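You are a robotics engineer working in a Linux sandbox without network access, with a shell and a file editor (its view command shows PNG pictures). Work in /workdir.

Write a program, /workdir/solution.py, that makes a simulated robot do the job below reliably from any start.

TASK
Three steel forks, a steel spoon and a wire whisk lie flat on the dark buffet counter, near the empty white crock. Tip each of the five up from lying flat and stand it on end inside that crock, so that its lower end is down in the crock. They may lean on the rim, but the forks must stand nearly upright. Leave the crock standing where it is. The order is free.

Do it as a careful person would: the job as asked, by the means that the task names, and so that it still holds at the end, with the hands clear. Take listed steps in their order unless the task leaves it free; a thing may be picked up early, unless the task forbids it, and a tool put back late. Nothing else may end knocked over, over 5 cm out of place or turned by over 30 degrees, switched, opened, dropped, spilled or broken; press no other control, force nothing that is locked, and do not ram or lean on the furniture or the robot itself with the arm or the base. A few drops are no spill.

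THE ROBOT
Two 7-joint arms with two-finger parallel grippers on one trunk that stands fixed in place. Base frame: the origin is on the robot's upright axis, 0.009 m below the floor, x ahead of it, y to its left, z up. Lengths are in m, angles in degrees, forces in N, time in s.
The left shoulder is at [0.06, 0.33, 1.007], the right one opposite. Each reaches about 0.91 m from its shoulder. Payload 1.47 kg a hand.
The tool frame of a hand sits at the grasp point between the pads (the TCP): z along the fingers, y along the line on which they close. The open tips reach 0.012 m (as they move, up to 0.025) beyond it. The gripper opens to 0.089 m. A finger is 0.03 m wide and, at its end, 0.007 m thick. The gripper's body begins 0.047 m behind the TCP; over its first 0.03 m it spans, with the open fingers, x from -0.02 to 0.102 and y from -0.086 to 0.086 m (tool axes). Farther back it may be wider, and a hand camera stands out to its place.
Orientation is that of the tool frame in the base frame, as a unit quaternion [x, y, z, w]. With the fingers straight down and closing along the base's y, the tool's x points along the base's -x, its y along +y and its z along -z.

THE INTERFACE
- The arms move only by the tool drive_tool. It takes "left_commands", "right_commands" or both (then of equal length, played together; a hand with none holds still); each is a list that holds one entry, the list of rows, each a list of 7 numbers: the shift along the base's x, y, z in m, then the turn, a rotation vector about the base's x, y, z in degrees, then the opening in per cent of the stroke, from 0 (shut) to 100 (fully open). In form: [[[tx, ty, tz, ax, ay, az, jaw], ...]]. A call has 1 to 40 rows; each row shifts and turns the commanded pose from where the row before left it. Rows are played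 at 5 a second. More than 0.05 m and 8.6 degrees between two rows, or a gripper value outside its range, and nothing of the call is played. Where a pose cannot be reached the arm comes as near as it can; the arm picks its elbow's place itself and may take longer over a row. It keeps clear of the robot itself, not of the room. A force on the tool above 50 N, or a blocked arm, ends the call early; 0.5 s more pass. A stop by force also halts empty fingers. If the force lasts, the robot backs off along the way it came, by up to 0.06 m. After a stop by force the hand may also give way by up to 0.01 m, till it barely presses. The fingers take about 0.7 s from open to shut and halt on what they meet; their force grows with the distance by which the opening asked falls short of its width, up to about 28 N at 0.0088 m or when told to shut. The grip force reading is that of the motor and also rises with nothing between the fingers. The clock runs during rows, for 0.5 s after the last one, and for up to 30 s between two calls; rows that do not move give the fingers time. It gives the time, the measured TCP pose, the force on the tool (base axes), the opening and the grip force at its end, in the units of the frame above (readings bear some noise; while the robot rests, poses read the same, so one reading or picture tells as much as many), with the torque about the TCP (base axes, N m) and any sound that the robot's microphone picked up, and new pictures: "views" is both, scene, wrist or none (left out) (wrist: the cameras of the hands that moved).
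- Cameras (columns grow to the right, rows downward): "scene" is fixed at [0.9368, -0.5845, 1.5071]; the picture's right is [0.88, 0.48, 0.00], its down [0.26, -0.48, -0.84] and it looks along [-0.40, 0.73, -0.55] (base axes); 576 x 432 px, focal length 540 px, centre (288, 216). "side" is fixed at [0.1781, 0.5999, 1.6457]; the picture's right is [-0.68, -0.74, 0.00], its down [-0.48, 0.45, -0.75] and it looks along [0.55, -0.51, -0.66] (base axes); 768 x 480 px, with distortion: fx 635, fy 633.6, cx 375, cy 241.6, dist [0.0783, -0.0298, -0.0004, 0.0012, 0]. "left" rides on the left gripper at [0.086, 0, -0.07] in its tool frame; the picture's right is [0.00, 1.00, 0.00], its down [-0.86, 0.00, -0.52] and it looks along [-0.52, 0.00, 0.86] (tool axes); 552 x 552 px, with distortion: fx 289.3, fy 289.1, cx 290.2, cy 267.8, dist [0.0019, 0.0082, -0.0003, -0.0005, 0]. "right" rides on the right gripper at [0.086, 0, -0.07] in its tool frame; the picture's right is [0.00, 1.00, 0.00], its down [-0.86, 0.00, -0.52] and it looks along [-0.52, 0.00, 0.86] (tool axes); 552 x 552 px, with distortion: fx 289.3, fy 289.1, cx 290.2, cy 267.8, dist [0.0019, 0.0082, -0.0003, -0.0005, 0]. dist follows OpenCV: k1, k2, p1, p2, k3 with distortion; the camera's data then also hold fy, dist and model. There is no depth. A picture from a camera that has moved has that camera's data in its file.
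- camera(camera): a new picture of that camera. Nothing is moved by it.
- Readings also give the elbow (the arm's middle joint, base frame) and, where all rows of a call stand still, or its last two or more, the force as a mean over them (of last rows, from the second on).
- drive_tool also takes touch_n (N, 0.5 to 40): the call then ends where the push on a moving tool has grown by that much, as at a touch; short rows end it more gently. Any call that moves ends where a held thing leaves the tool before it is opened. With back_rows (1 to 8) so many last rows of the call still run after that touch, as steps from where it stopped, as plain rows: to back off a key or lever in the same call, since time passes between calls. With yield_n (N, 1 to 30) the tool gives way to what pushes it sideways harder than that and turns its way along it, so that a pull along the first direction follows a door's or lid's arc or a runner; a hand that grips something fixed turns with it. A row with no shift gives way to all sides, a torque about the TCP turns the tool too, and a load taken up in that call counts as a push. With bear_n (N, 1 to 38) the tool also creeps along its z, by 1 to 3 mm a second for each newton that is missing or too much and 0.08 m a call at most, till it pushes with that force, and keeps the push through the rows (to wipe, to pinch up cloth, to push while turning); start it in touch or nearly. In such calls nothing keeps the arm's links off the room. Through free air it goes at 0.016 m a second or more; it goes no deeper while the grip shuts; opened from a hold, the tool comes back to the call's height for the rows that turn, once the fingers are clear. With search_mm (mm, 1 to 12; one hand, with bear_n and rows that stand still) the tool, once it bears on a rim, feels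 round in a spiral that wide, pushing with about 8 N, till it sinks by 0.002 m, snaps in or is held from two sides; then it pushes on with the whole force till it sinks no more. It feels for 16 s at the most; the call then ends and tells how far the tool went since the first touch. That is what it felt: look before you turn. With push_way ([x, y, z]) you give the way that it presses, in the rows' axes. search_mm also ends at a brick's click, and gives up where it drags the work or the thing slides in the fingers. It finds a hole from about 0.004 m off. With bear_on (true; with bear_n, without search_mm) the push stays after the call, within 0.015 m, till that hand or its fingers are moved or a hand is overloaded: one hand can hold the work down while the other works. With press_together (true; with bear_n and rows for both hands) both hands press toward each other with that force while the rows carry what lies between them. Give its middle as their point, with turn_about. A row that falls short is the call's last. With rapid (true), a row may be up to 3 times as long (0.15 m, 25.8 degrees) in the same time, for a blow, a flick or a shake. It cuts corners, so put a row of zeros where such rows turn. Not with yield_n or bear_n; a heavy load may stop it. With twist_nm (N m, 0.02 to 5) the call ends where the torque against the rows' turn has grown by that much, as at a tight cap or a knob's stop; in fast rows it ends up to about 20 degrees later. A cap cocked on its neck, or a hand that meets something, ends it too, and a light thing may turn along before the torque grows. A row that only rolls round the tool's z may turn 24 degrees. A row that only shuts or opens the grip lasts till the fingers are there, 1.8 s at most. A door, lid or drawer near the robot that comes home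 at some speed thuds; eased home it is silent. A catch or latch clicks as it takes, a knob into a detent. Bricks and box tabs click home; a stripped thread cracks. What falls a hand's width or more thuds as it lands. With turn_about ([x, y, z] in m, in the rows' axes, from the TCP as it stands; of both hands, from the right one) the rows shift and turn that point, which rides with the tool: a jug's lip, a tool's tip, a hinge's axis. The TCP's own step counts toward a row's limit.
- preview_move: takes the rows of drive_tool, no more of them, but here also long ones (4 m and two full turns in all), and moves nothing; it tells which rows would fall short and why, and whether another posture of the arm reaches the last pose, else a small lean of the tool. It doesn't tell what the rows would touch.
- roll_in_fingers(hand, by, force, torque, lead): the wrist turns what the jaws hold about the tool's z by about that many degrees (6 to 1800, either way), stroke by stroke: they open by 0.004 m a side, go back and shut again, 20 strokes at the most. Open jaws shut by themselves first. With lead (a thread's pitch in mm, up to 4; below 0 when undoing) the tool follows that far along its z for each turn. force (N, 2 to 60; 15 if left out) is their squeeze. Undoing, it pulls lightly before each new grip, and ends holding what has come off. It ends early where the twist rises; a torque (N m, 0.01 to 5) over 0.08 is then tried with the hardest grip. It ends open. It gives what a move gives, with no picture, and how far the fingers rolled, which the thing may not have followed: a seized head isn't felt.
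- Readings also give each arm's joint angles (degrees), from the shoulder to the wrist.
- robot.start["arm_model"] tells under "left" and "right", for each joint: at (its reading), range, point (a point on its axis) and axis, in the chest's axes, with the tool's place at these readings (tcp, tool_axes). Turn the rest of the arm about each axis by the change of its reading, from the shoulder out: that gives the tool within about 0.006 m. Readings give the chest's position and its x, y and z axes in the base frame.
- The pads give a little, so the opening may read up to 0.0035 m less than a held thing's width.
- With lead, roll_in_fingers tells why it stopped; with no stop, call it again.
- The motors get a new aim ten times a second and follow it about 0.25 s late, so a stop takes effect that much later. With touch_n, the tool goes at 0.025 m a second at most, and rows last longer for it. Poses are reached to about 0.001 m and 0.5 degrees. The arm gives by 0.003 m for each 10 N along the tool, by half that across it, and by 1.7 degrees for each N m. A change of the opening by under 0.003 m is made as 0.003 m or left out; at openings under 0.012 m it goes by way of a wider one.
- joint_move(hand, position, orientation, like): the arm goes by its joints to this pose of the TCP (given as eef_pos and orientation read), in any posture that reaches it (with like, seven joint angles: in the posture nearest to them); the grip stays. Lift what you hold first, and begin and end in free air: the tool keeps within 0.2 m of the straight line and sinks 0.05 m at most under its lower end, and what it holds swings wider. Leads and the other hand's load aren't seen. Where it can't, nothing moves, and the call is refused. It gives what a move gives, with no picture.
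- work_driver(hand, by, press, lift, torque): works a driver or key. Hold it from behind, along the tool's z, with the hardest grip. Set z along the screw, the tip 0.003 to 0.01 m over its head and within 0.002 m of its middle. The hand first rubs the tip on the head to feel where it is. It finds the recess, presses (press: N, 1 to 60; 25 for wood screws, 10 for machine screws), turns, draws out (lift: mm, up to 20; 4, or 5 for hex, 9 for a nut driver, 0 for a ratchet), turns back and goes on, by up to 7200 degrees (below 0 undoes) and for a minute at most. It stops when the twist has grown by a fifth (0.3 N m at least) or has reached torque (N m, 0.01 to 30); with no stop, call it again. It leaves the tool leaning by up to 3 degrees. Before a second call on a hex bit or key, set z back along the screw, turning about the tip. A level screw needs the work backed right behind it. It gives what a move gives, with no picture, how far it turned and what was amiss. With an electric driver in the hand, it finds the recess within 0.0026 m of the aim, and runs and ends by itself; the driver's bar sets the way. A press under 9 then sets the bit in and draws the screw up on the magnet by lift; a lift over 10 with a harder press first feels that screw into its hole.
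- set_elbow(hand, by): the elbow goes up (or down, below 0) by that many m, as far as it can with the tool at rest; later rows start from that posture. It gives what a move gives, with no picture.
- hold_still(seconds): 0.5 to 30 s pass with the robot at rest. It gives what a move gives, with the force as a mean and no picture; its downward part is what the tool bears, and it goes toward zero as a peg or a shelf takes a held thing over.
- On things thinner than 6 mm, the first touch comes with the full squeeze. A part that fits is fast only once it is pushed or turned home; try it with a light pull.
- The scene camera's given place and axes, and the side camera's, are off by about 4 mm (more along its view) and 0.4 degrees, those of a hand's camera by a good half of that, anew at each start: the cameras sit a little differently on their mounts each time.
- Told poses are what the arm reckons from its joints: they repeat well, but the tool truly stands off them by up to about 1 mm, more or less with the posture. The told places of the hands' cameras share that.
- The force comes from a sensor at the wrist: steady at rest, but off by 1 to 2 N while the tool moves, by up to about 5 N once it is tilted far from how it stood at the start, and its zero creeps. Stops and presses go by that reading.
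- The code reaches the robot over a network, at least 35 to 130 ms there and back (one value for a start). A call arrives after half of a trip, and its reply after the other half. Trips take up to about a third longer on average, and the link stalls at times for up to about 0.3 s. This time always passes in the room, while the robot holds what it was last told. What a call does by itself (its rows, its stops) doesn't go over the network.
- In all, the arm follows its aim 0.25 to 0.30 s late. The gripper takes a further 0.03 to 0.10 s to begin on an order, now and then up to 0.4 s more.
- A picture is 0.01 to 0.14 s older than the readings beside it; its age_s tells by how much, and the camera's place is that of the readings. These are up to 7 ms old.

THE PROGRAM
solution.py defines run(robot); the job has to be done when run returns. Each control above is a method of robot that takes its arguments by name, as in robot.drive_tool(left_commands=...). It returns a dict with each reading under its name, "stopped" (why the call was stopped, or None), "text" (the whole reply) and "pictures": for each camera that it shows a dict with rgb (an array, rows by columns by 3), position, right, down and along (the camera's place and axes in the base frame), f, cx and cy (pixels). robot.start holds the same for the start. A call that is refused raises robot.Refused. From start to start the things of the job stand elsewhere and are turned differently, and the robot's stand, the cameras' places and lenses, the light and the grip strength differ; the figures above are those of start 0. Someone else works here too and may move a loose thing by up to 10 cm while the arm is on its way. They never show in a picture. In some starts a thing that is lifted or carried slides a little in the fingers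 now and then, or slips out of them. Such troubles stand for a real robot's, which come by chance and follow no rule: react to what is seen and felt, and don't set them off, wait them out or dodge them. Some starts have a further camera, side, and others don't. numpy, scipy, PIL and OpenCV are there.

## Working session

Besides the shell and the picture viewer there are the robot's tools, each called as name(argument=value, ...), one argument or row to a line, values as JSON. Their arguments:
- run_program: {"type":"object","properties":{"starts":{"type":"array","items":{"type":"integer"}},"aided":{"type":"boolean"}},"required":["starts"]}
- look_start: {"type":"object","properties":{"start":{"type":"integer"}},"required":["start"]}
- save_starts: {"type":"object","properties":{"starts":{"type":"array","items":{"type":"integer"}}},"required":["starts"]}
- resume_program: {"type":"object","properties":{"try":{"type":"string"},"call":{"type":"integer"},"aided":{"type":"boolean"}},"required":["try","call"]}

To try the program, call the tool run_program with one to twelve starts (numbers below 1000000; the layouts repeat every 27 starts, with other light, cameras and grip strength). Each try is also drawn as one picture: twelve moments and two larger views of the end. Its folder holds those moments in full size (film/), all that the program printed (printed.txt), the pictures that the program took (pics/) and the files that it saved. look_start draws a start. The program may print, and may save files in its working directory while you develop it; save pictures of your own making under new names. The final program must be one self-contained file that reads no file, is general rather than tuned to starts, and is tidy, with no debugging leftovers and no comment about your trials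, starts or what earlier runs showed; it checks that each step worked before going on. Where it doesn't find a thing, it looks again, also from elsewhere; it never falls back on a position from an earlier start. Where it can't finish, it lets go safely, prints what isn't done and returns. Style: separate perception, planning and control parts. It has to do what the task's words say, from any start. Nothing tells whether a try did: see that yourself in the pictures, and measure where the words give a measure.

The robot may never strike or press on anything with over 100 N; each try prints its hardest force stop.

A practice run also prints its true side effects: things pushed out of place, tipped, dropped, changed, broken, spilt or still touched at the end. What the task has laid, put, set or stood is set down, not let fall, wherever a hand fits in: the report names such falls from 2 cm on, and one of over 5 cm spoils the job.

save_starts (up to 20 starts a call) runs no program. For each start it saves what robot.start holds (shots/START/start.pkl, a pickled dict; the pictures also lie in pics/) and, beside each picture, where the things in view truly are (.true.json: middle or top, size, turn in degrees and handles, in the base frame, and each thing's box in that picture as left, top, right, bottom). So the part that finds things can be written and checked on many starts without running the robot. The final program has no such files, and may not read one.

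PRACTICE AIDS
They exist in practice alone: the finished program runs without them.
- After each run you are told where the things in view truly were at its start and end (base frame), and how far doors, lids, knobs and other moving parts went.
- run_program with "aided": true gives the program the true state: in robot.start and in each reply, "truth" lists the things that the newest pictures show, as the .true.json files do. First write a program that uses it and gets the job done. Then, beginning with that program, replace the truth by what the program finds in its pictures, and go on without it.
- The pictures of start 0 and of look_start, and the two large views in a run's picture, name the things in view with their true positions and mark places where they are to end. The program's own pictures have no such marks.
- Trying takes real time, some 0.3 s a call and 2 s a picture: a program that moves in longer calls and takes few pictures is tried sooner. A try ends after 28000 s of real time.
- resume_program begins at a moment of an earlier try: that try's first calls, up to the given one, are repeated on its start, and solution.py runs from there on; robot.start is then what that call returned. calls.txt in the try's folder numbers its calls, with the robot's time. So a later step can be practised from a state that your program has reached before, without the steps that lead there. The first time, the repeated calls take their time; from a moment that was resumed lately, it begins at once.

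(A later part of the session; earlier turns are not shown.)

View /workdir/dev/m.png

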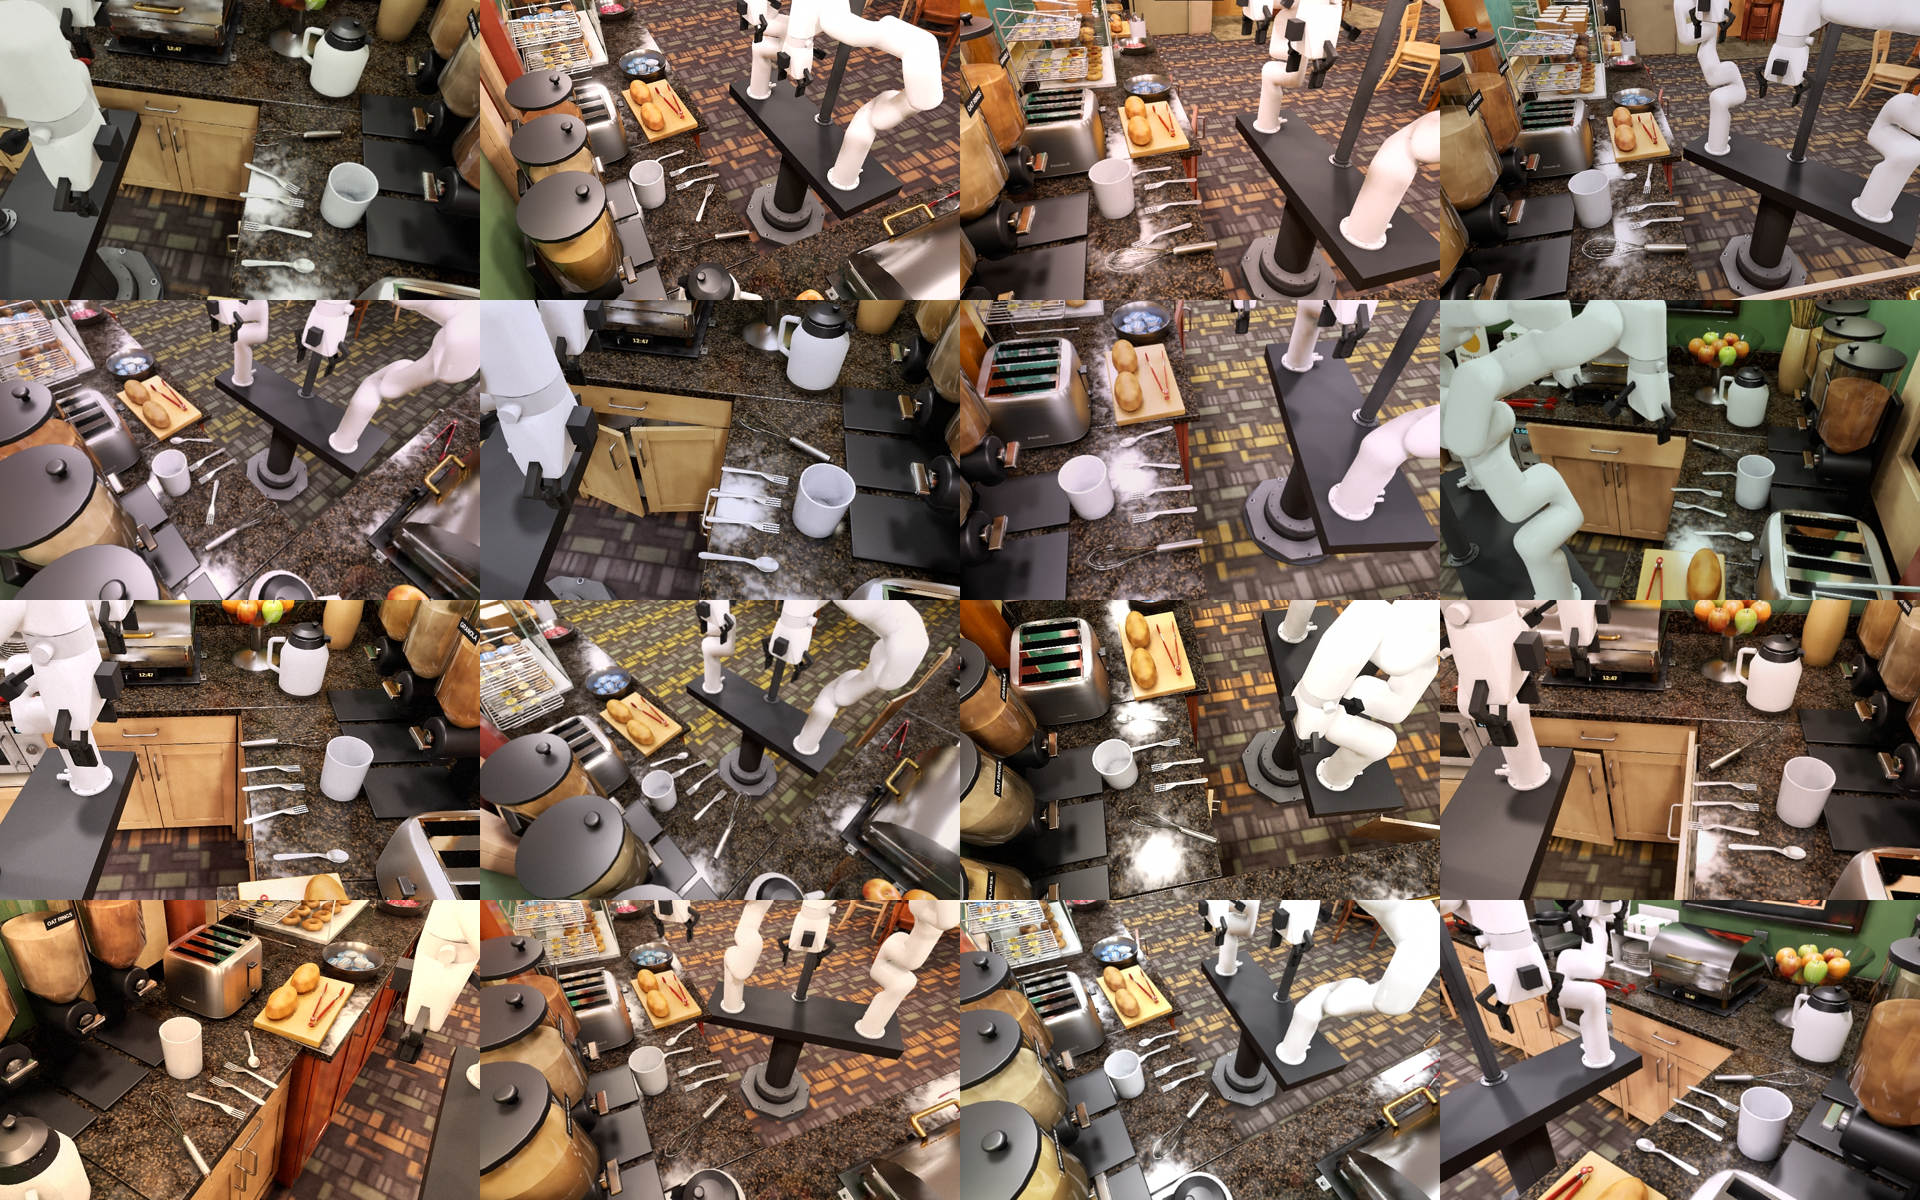

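```bash
cd /workdir; cat > dev/lib0.py <<'E'
import numpy as np, pickle, time
from scipy.spatial.transform import Rotation as Rot
def tool_R(az, tilt, roll):
    """az: heading of fingers; tilt from straight down; roll 0 = camera on upper/outer side"""
    base = np.array([[1,0,0],[0,-1,0],[0,0,-1.]])
    return (Rot.from_euler('z',az,degrees=True)*Rot.from_euler('y',-tilt,degrees=True)).as_matrix()@base@Rot.from_euler('z',roll,degrees=True).as_matrix()
class Arm:
    def __init__(s, robot, side):
        s.r=robot; s.side=side; s.last=robot.start; s.sync(); s.jaw=min(100,s.last[side+'_grip_width']/0.0887*100)
        if s.last[side+'_finger_force']>8: s.jaw=0
    def sync(s):
        s.p=np.array(s.last[s.side+'_eef_pos']); s.R=Rot.from_quat(s.last[s.side+'_orientation']).as_matrix()
    def rows(s, poses, step=0.04, ang=8, jaw=None):
        rows=[]; p,R=s.p,s.R
        for q,Q in poses:
            q=np.array(q,float); rv=Rot.from_matrix(Q@R.T).as_rotvec(degrees=True)
            n=max(1,int(np.ceil(max(np.linalg.norm(q-p)/step,np.linalg.norm(rv)/ang))))
            rows+= [[*map(float,(q-p)/n),*map(float,rv/n),float(s.jaw if jaw is None else jaw)]]*n
            p,R=q,Q
        return rows
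    def go(s, poses, step=0.04, ang=8, jaw=None, tag='', **kw):
        if jaw is not None: s.jaw=jaw
        rows=s.rows(poses,step,ang)
        for i in range(0,len(rows),40):
            s.last=s.r.drive_tool(**{s.side+'_commands':[rows[i:i+40]]},**kw)
            if s.last['stopped']: break
        s.sync()
        q,Q=poses[-1]
        s.say(tag,'err',np.round(s.p-q,4),round(np.degrees(Rot.from_matrix(Q@s.R.T).magnitude()),1))
        return s.last
    def grip(s,jaw,n=2):
        s.jaw=jaw
        s.last=s.r.drive_tool(**{s.side+'_commands':[[[0,0,0,0,0,0,jaw]]*n]}); s.say('grip')
    def say(s,*a):
        l=s.last;k=s.side
        print(*a,'t',l['time'],l[k+'_eef_pos'],'F',l[k+'_force'],'M',l[k+'_moment'],'w',l[k+'_grip_width'],l[k+'_finger_force'],'q',l[k+'_joint angles'],l['stopped'])
LOG={}
def snap(robot,cam,name):
    r=robot.camera(camera=cam); LOG[name]=r
    pickle.dump(LOG,open('log.pkl','wb'))
    return r
def truth(r):
    return [t for t in r.get('truth',[]) if t['name'] in('fork','spoon','whisk','cutlery crock')]
E
cat > dev/e1.py <<'E'
def run(robot):
    print(robot.start['truth'])
    L=Arm(robot,'left'); R=Arm(robot,'right')
    rows=L.rows([((0.6,0.1,1.05),L.R),((0.75,0.1,1.05),L.R)])
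    r=robot.preview_move(left_commands=[rows]); print({k:v for k,v in r.items()})
    R.go([((0.36,-0.3,1.2),R.R)])
    print(R.last['text'])
    L.go([((0.6,0.1,1.05),L.R)]); snap(robot,'left','a')
    for sgn in (1,-1):
        rows=L.rows([((0.6,0.1,1.05),tool_R(0,0,sgn*a)) for a in (135,90,45,0)])
        r=robot.preview_move(left_commands=[rows]); print(sgn,r['text'])
        if sgn==1: r1=r
    try:
        L.last=robot.joint_move(hand='left',position=[0.66,0.1,1.0],orientation=list(Rot.from_matrix(tool_R(0,30,0)).as_quat())); L.sync(); print(L.last['text'])
    except robot.Refused as e: print('refused',e)
    snap(robot,'left','b'); snap(robot,'scene','bs'); snap(robot,'side','bd')
    L.go([((0.66,0.11,0.92),tool_R(0,30,0))]); snap(robot,'left','c')
    L.go([((0.68,-0.09,0.93),tool_R(-30,30,0))]); snap(robot,'left','d')
    L.go([((0.66,0.1,0.97),tool_R(0,30,0)),((0.72,0.3,0.97),tool_R(0,30,0))]); snap(robot,'left','e')
    L.go([((0.72,0.2,1.08),tool_R(0,45,0)),((0.8,0.09,1.08),tool_R(-18,45,0))]); snap(robot,'left','f'); snap(robot,'scene','fs'); snap(robot,'side','fd')
    L.go([((0.5,0.1,1.15),tool_R(0,45,0))],jaw=15)
    R.last=robot.joint_move(hand='right',position=[0.46,-0.15,1.2],orientation=list(Rot.from_matrix(tool_R(90,100,0)).as_quat())); R.sync(); R.say()
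    snap(robot,'right','g')
    L.go([((0.5,0.1,1.15),tool_R(0,45,90))]); snap(robot,'right','h')
E
cat dev/lib0.py dev/e1.py > solution.py
```

```text
(no output)
```

run_program(
  starts=[0],
  aided=true,
)

```text
start 0: the program ran to its end; ended at 30 s after 25 calls; force stops 0; side effects: none; picture: runs/003_start0/film.png
truly, at the start (base frame, m): fork middle [0.743, -0.01, 0.866], turned -2.0 degrees; fork middle [0.702, 0.076, 0.866], turned -3.0 degrees; fork middle [0.706, 0.146, 0.866], turned -3.0 degrees; spoon middle [0.725, -0.112, 0.866], turned 20.0 degrees; cutlery crock middle [0.882, 0.067, 0.927], turned -3.0 degrees; whisk middle [0.762, 0.301, 0.886], turned -149.0 degrees
truly, at the end (base frame, m): fork middle [0.743, -0.01, 0.866], turned -2.0 degrees; crock top [0.882, 0.067, 0.865], turned -3.0 degrees; fork middle [0.702, 0.076, 0.866], turned -3.0 degrees; fork middle [0.706, 0.146, 0.866], turned -3.0 degrees; spoon middle [0.725, -0.112, 0.866], turned 20.0 degrees; cutlery crock middle [0.882, 0.067, 0.927], turned -3.0 degrees; whisk middle [0.762, 0.301, 0.886], turned -149.0 degrees; serving tongs middle [0.639, -0.365, 0.902], turned -89.0 degrees; bread loaf middle [0.743, -0.288, 0.923], turned -90.0 degrees
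truly, parts that move: cereal cabinet drawer slides from 0 (shut) to 400 (open) mm: 0 at the start, 0 to 0 on the way, 0 at the end; granola dispenser knob turns from 0 (shut) to 360 (open) degrees: -0 at the start, -0 to -0 on the way, -0 at the end; oat rings dispenser knob turns from 0 (shut) to 360 (open) degrees: -0 at the start, -0 to -0 on the way, -0 at the end; cereal-side toaster cancel button slides from 0 (shut) to 2 (open) mm: -0 at the start, -0 to -0 on the way, -0 at the end; cereal-side toaster browning dial turns from 0 (shut) to 250 (open) degrees: 100 at the start, 100 to 100 on the way, 100 at the end; cereal-side toaster lever slides from 0 (shut) to 76 (open) mm: -0 at the start, -0 to -0 on the way, -0 at the end; milk jug lid turns from 0 (shut) to 85 (open) degrees: -0 at the start, -0 to -0 on the way, -0 at the end; corn flakes dispenser knob turns from 0 (shut) to 360 (open) degrees: -0 at the start, -0 to -0 on the way, -0 at the end
.263]
right joints allow a turn about the tool's z of: [360.0, -80.0]
chest position: [0.0001, 0.0001, 1.0071]
chest axes: [[1.0, 0.0, 0.0], [0.0, 1.0, 0.0], [0.0, 0.0, 1.0]]
 err [ 0.0001 -0.0002  0.0008] 0.2 t 5.0 [0.6001, 0.0998, 1.0508] F [-0.1, 0.5, -0.3] M [-0.1, -0.01, 0.0] w 0.0887 0.0 q [48.4, 26.6, -35.8, 72.6, 15.1, 85.6, -165.7] None
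1 every row is in reach
-1 left hand would fall short: row 8, 9, 10, 11, 12, 13, 14, 15, 16, 17, 18, 19, 20, 21, 22, 23, 24 (row 8: joint 7 at its end (1 is at the shoulder); short by 0.0 m and 8.0 degrees; another posture of the arm reaches the last pose)
time: 9.4
left_eef_pos: [0.66, 0.1003, 1.0005]
left_orientation: [0.966, -0.001, 0.259, -0.001]
left_force: [-0.1, 0.3, -0.4]
left_moment: [-0.05, -0.03, 0.0]
left_grip_width: 0.0887
left_finger_force: 0.0
left_joint angles: [77.6, 26.9, -61.9, 103.7, 19.8, 35.6, 11.0]
left_elbow: [0.1381, 0.1891, 1.2569]
right_eef_pos: [0.3599, -0.2998, 1.2007]
right_orientation: [0.0, 1.0, 0.0, 0.001]
right_force: [0.2, -0.1, 0.0]
right_moment: [0.01, 0.03, -0.01]
right_grip_width: 0.0887
right_finger_force: 0.2
right_joint angles: [67.3, -38.5, -33.3, 102.6, -21.3, 109.7, -147.5]
right_elbow: [0.0291, -0.478, 1.2639]
chest position: [0.0001, 0.0001, 1.0071]
chest axes: [[1.0, 0.0, 0.0], [0.0, 1.0, 0.0], [0.0, 0.0, 1.0]]
 err [ 0.0001 -0.0006 -0.0003] 0.3 t 11.7 [0.6601, 0.1094, 0.9197] F [-0.2, 0.0, -0.2] M [-0.02, -0.04, 0.0] w 0.0887 0.1 q [70.7, 30.6, -52.6, 110.4, 26.1, 23.9, 6.6] None
 err [0.     0.0002 0.    ] 0.4 t 13.7 [0.68, -0.0898, 0.93] F [-0.2, 0.3, -0.1] M [-0.05, -0.04, 0.01] w 0.0887 0.0 q [57.5, 42.9, -31.7, 79.2, 29.5, 34.9, -11.4] None
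 err [-0.0004 -0.0008  0.    ] 0.3 t 17.4 [0.7196, 0.2992, 0.97] F [0.1, 0.0, -0.3] M [-0.02, -0.02, 0.0] w 0.0887 0.1 q [43.9, 25.4, -45.9, 103.6, 31.0, 30.4, -17.3] None
 err [ 0.0004 -0.0008  0.0005] 0.5 t 19.7 [0.8004, 0.0892, 1.0805] F [-0.2, -0.4, -0.1] M [0.02, -0.04, 0.08] w 0.0887 0.1 q [41.7, 36.7, -34.1, 73.0, 32.6, 32.4, -17.3] None
 err [ 0.      0.0017 -0.0011] 0.6 t 23.3 [0.5, 0.1017, 1.1489] F [-0.2, -0.1, -0.3] M [-0.02, -0.07, 0.01] w 0.0137 0.1 q [85.2, -30.2, -37.6, 123.7, -60.1, 58.9, 68.8] None
t 26.3 [0.4603, -0.1496, 1.2] F [5.6, -0.5, 2.4] M [-0.4, -0.14, 0.84] w 0.0887 0.1 q [32.0, -11.3, -40.2, 129.5, 88.4, 98.1, -119.9] None
 err [0.0007 0.0012 0.0003] 0.5 t 30.2 [0.5007, 0.1012, 1.1503] F [-0.4, -0.1, -0.2] M [-0.02, -0.07, 0.01] w 0.0137 0.0 q [95.1, -33.9, -43.1, 122.5, -65.3, 64.9, -17.6] None
```

```bash
cd /workdir; ls runs/003_start0 runs/003_start0/pics; head -c 3500 runs/003_start0/printed.txt | tail -c 2200; cat runs/003_start0/calls.txt | head -8; cat > dev/mont.py <<'E'
import sys
from PIL import Image
def mont(files,out,cols,size=None):
    ims=[Image.open(f).convert('RGB') if isinstance(f,str) else Image.fromarray(f) for f in files]
    if size: ims=[i.resize((size,int(i.height*size/i.width)),Image.LANCZOS) for i in ims]
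    w=max(i.width for i in ims);h=max(i.height for i in ims)
    W=Image.new('RGB',(cols*w,-(-len(ims)//cols)*h))
    for k,i in enumerate(ims): W.paste(i,(k%cols*w,k//cols*h))
    W.save(out)
if __name__=='__main__': mont(sys.argv[2:],'/workdir/dev/m.png',int(sys.argv[1]))
E
python3 dev/mont.py 3 runs/003_start0/pics/*_left.png
```

```text
runs/003_start0:
calls.txt
film
film.png
log.pkl
pics
printed.txt
solution.py

runs/003_start0/pics:
000_left.json
000_left.png
000_right.json
000_right.png
000_scene.json
000_scene.png
000_side.json
000_side.png
004_left.json
004_left.png
009_left.json
009_left.png
010_scene.json
010_scene.png
011_side.json
011_side.png
013_left.json
013_left.png
015_left.json
015_left.png
018_left.json
018_left.png
020_left.json
020_left.png
021_scene.json
021_scene.png
022_side.json
022_side.png
026_right.json
026_right.png
028_right.json
028_right.png
ool turned by [0.0, -30.0, 0.0] degrees about the base axes)', 'truth': [{'name': 'fork', 'centre': [0.743, -0.01, 0.866], 'size': [0.17, 0.023, 0.013], 'yaw': -2.0, 'tilt': 0, 'foot_top_z': [0.859, 0.873]}, {'name': 'fork', 'centre': [0.702, 0.076, 0.866], 'size': [0.17, 0.023, 0.013], 'yaw': -3.0, 'tilt': 0, 'foot_top_z': [0.859, 0.873]}, {'name': 'fork', 'centre': [0.706, 0.146, 0.866], 'size': [0.17, 0.023, 0.013], 'yaw': -3.0, 'tilt': 0, 'foot_top_z': [0.859, 0.873]}, {'name': 'spoon', 'centre': [0.725, -0.112, 0.866], 'size': [0.165, 0.036, 0.014], 'yaw': 20.0, 'tilt': 0, 'foot_top_z': [0.859, 0.873]}, {'name': 'cutlery crock', 'centre': [0.882, 0.067, 0.927], 'size': [0.112, 0.107, 0.135], 'yaw': -3.0, 'tilt': 0, 'foot_top_z': [0.859, 0.994]}, {'name': 'whisk', 'centre': [0.762, 0.301, 0.886], 'size': [0.289, 0.056, 0.053], 'yaw': -149.0, 'tilt': 0, 'foot_top_z': [0.859, 0.912], 'handles': [[0.83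, 0.343, 0.873]]}], 'pictures': {}}
 err [-0.0003 -0.0001  0.0003] 0.2 t 1.7 [0.3597, -0.3001, 1.2003] F [0.4, 0.2, -0.4] M [-0.02, 0.08, 0.0] w 0.0887 0.0 q [67.3, -38.7, -33.3, 102.7, -21.3, 109.6, -147.5] None
time: 1.7
left_eef_pos: [0.3561, 0.1635, 1.2486]
left_orientation: [0.0, 1.0, 0.001, 0.0]
left_force: [-0.3, 0.1, -0.3]
left_moment: [-0.03, -0.05, 0.01]
left_grip_width: 0.0887
left_finger_force: 0.1
left_joint angles: [63.8, -18.1, -24.2, 85.3, -7.9, 111.3, -142.2]
left_elbow: [0.0591, 0.38, 1.3]
right_eef_pos: [0.3597, -0.3001, 1.2003]
right_orientation: [-0.001, 1.0, 0.001, 0.001]
right_force: [0.4, 0.2, -0.4]
right_moment: [-0.02, 0.08, 0.0]
right_grip_width: 0.0887
right_finger_force: 0.0
right_joint angles: [67.3, -38.7, -33.3, 102.7, -21.3, 109.6, -147.5]
right_elbow: [0.029, -0.478, 1.263]
right joints allow a turn about the tool's z of: [360.0, -80.0]
chest position: [0.0001, 0.0001, 1.0071]
chest axes: [[1.0, 0.0, 0.0], [0.0, 1.0, 0.0], [0.0, 0.0, 1.0]]
 err [ 0.0001 -0.0002  0.0008] 0.2 t 5.0 [0.6001, 0.0998, 1.0508] F [-0.1, 0.5, -0.3] M [-0.1, -0.01, 0.0] w 0.0887 0.0 q [48.4, 26.6, -35.8, 72.6, 15.1, 85.6, -165.7] None
1 every row is in reach
-1 left hand would fall short: row 8, 9, 10, 11, 12, 13, 14, 15, 16, 17, 18, 19, 20, 21, 22, 23, 241 0.1 s preview_move
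2 1.7 s drive_tool
3 5.0 s drive_tool
4 5.0 s camera
5 5.1 s preview_move
6 5.1 s preview_move
7 9.4 s joint_move
8 9.5 s camera
```

View /workdir/dev/m.png

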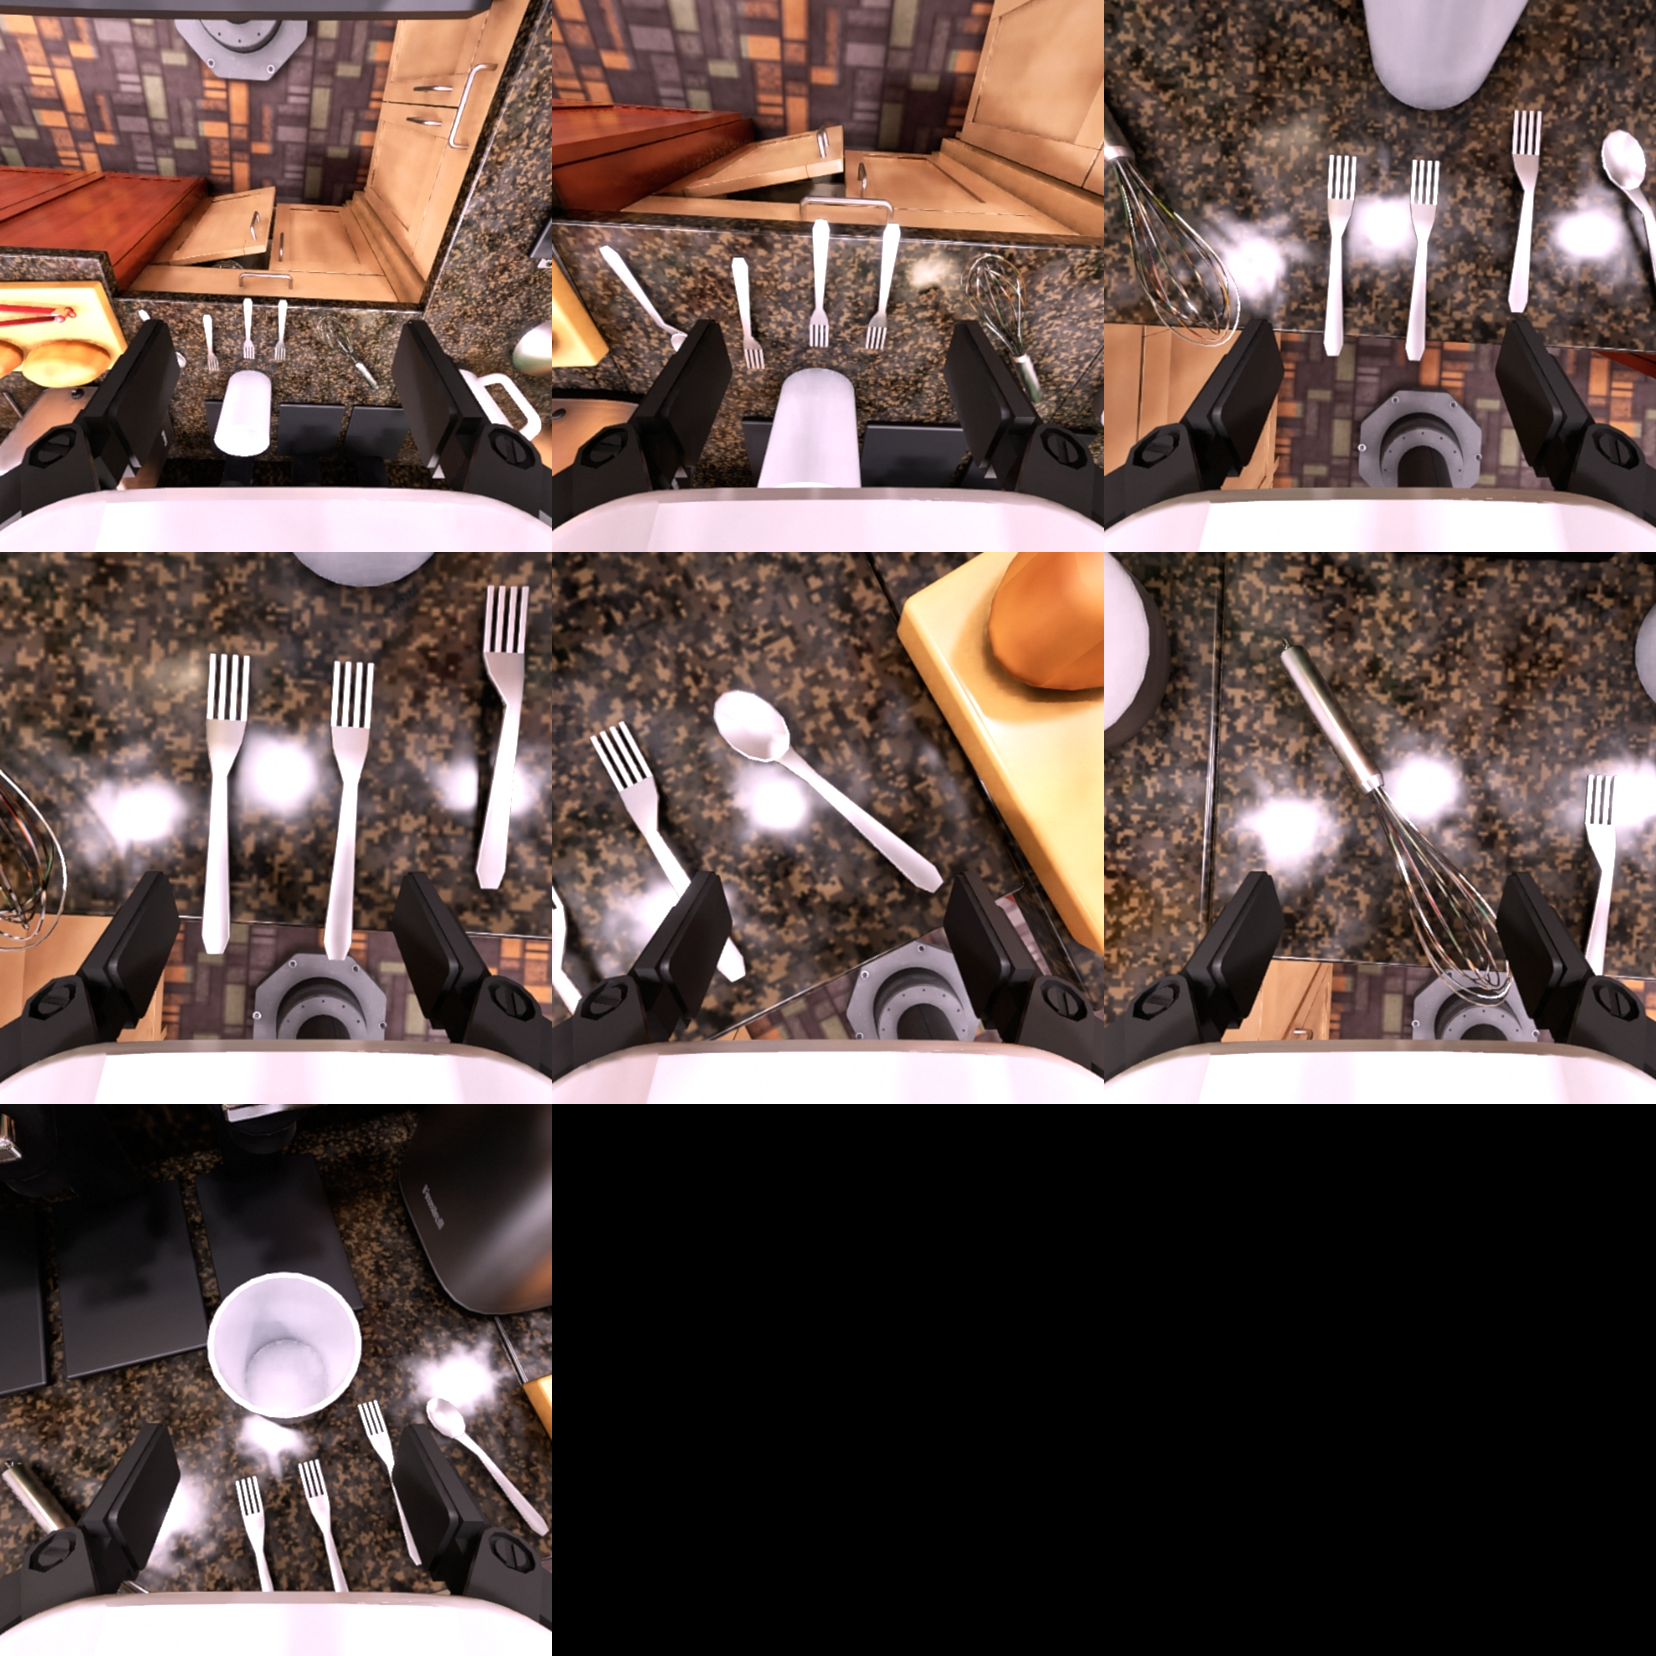

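```bash
cd /workdir; head -c 1400 runs/003_start0/printed.txt | tail -c 500; python3 dev/mont.py 2 runs/003_start0/pics/02[68]_right.png runs/003_start0/pics/021_scene.png runs/003_start0/pics/022_side.png
```

```text
would fall short: row 12, 13 (row 12: the arm is stretched; short by 0.038 m and 0.0 degrees; no clear posture reaches the last pose from here; it does with the tool turned by [0.0, -30.0, 0.0] degrees about the base axes)', 'left hand would fall short': 'row 12, 13 (row 12: the arm is stretched; short by 0.038 m and 0.0 degrees; no clear posture reaches the last pose from here; it does with the tool turned by [0.0, -30.0, 0.0] degrees about the base axes)', 'truth': [{'name': 'fork', 'centre': 
```

View /workdir/dev/m.png

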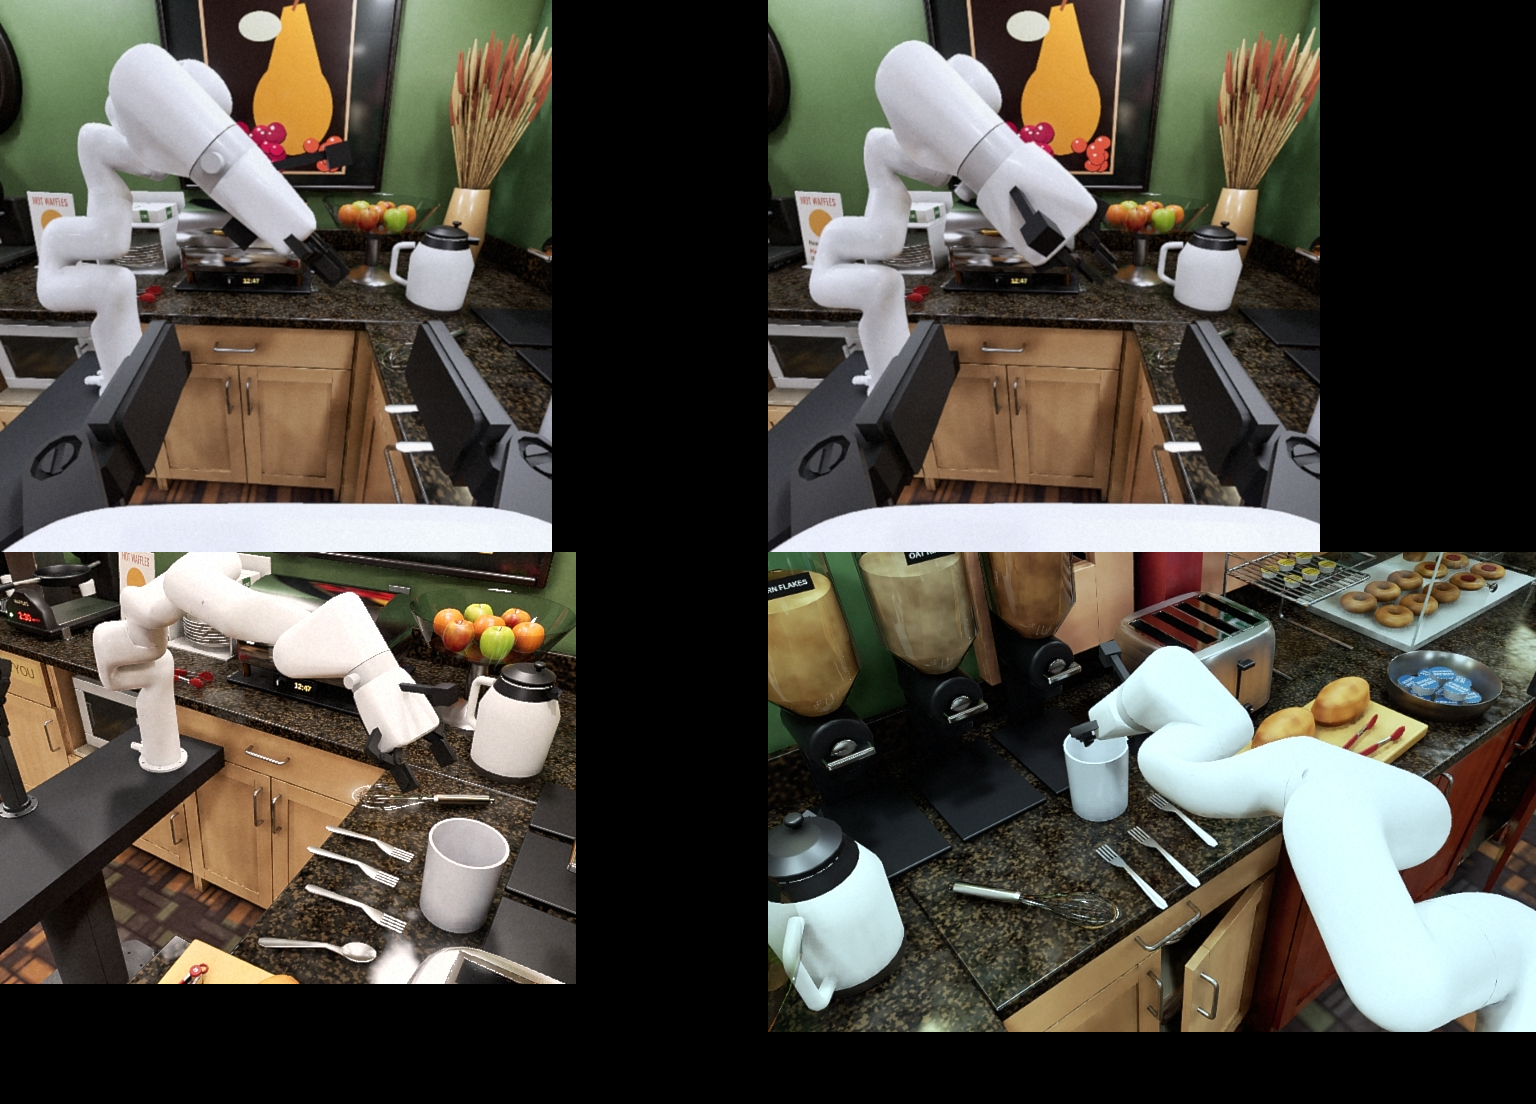

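```bash
cd /workdir; cat > dev/cam.py <<'E'
import numpy as np, cv2, pickle
from scipy.spatial.transform import Rotation as Rot
def proj(p,X):
    X=np.asarray(X,float)-p['position']
    z=X@p['along']; x=X@p['right']/z; y=X@p['down']/z
    if 'dist' in p:
        k1,k2,p1,p2,k3=p['dist']; r=x*x+y*y; g=1+r*(k1+r*(k2+r*k3))
        x,y=x*g+2*p1*x*y+p2*(r+2*x*x), y*g+p1*(r+2*y*y)+2*p2*x*y
    return np.stack([p['f']*x+p['cx'],p.get('fy',p['f'])*y+p['cy']],-1)
def rect(p,o,ex,ey,xr,yr,res,grid=0.01,gamma=1):
    xs=np.arange(xr[0],xr[1],res); ys=np.arange(yr[1],yr[0],-res)
    X=np.array(o)+xs[None,:,None]*np.array(ex)+ys[:,None,None]*np.array(ey)
    uv=proj(p,X).astype(np.float32)-0.5
    im=cv2.remap(p['rgb'],uv[...,0],uv[...,1],cv2.INTER_CUBIC)
    im=((im/255.)**gamma*255).astype(np.uint8)
    if grid:
        o=im.copy()
        for k in range(int(np.ceil(xr[0]/grid)),int(xr[1]/grid)+1):
            c=int(round((k*grid-xr[0])/res)); cv2.line(o,(c,0),(c,len(ys)),(255,0,0) if k==0 else (0,255,255) if k%5==0 else (0,200,0),1)
        for k in range(int(np.ceil(yr[0]/grid)),int(yr[1]/grid)+1):
            c=int(round((yr[1]-k*grid)/res)); cv2.line(o,(0,c),(len(xs),c),(255,0,0) if k==0 else (0,255,255) if k%5==0 else (0,200,0),1)
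        im=cv2.addWeighted(im,0.6,o,0.4,0)
    return im
def tool(r,side): return np.array(r[side+'_eef_pos']),Rot.from_quat(r[side+'_orientation']).as_matrix()
E
cd dev; python3 -c "
from cam import *; from mont import mont
L=pickle.load(open('../runs/003_start0/log.pkl','rb'))
r=L['g']; p,R=tool(r,'left')
a=rect(r['pictures']['right'],p,R[:,2],R[:,0],(-0.3,0.04),(-0.12,0.12),0.0004,gamma=0.5)
def u(n,c,yaw,z,l=0.1,res=0.0002):
    e=np.array([np.cos(np.radians(yaw)),np.sin(np.radians(yaw)),0])
    return rect(L[n]['pictures']['left'],(c[0],c[1],z),e,np.cross((0,0,1),e),(-l,l),(-0.03,0.03),res)
b=np.vstack([u('c',(0.702,0.076),-3,0.864),u('d',(0.725,-0.112),20,0.865),u('e',(0.762,0.301),-149,0.878,0.16,0.00032)[:,:1000]])
mont([a,b],'m.png',2)
"
```

```text
Traceback (most recent call last):
  File "<string>", line 4, in <module>
    r=L['g']; p,R=tool(r,'left')
                  ~~~~^^^^^^^^^^
  File "/workdir/dev/cam.py", line 24, in tool
    def tool(r,side): return np.array(r[side+'_eef_pos']),Rot.from_quat(r[side+'_orientation']).as_matrix()
                                      ~^^^^^^^^^^^^^^^^^
KeyError: 'left_eef_pos'
```

View /workdir/dev/m.png

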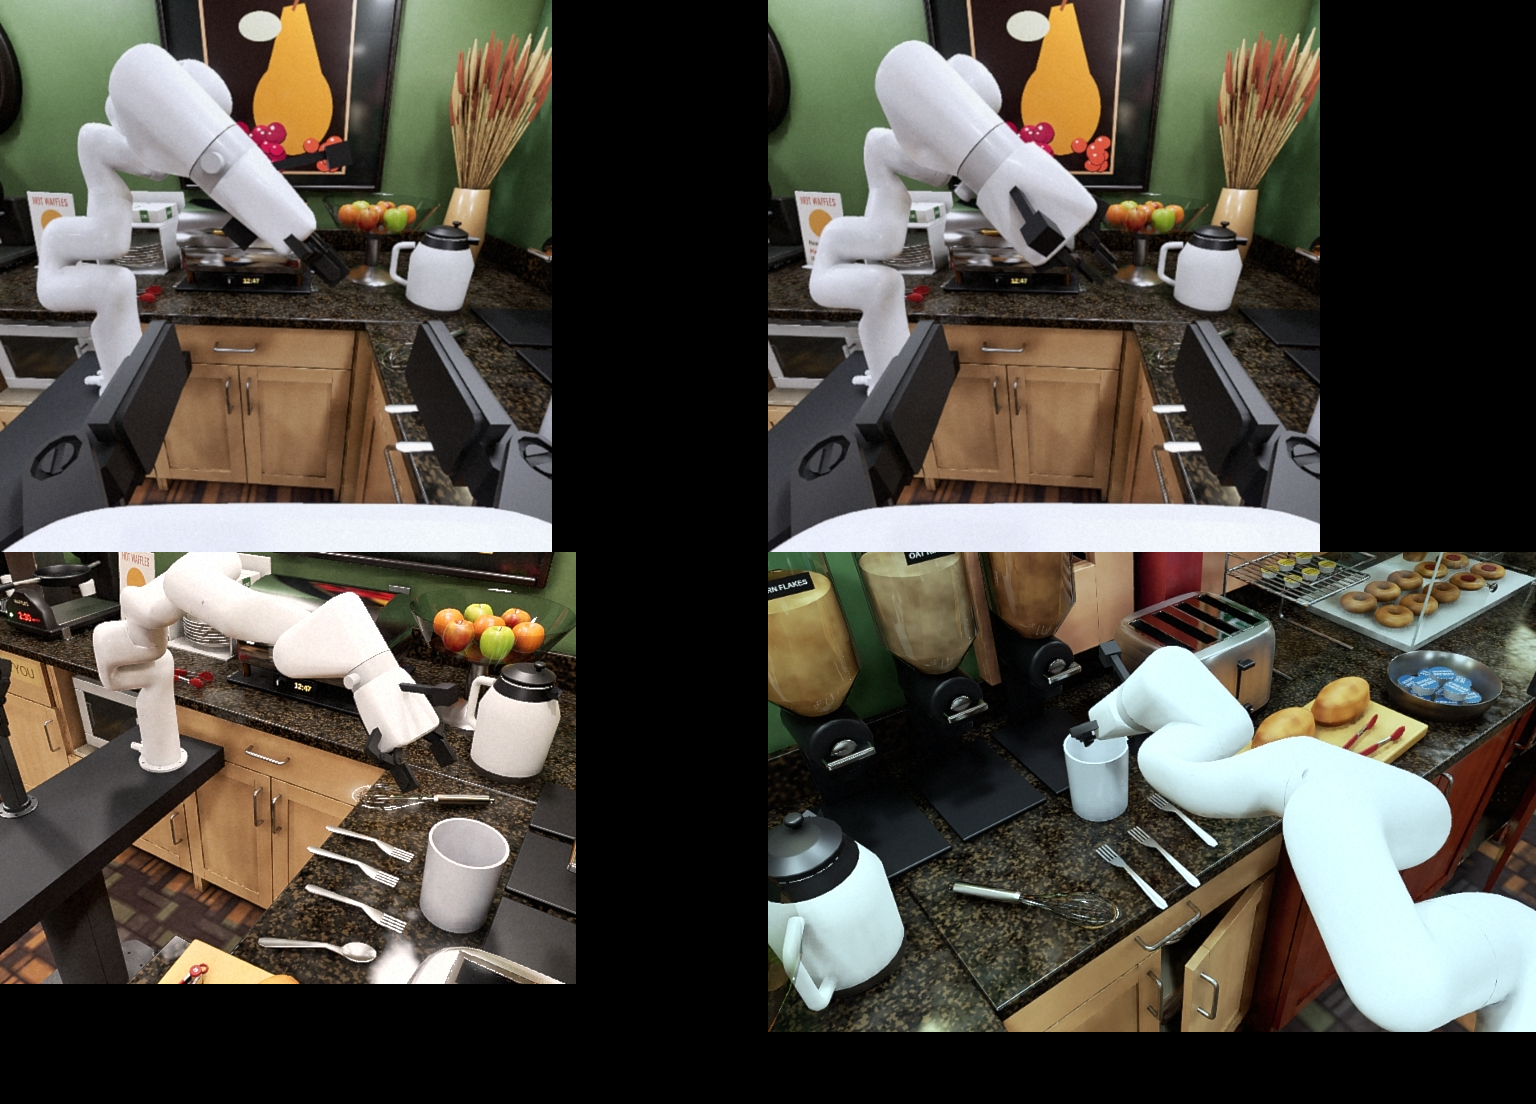

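```bash
cd /workdir/dev; python3 -c "
from cam import *; from mont import mont
from lib0 import tool_R
L=pickle.load(open('../runs/003_start0/log.pkl','rb'))
r=L['g']; print(r.keys(), r['text']); p,R=np.array([0.5, 0.1017, 1.1489]),tool_R(0,45,0)
a=rect(r['pictures']['right'],p,R[:,2],R[:,0],(-0.3,0.04),(-0.12,0.12),0.0005,gamma=0.5)
def u(n,c,yaw,z,l=0.1,res=0.0002):
    e=np.array([np.cos(np.radians(yaw)),np.sin(np.radians(yaw)),0])
    return rect(L[n]['pictures']['left'],(c[0],c[1],z),e,np.cross((0,0,1),e),(-l,l),(-l/4,l/4),res)
b=np.vstack([u('c',(0.702,0.076),-3,0.864),u('d',(0.725,-0.112),20,0.865),u('e',(0.762,0.301),-149,0.878,0.16,0.00032)[:,:1000]])
mont([b,a],'m.png',2)
" && echo ok
```

```text
dict_keys(['stopped', 'text', 'taken', 'truth', 'pictures']) taken
ok
```

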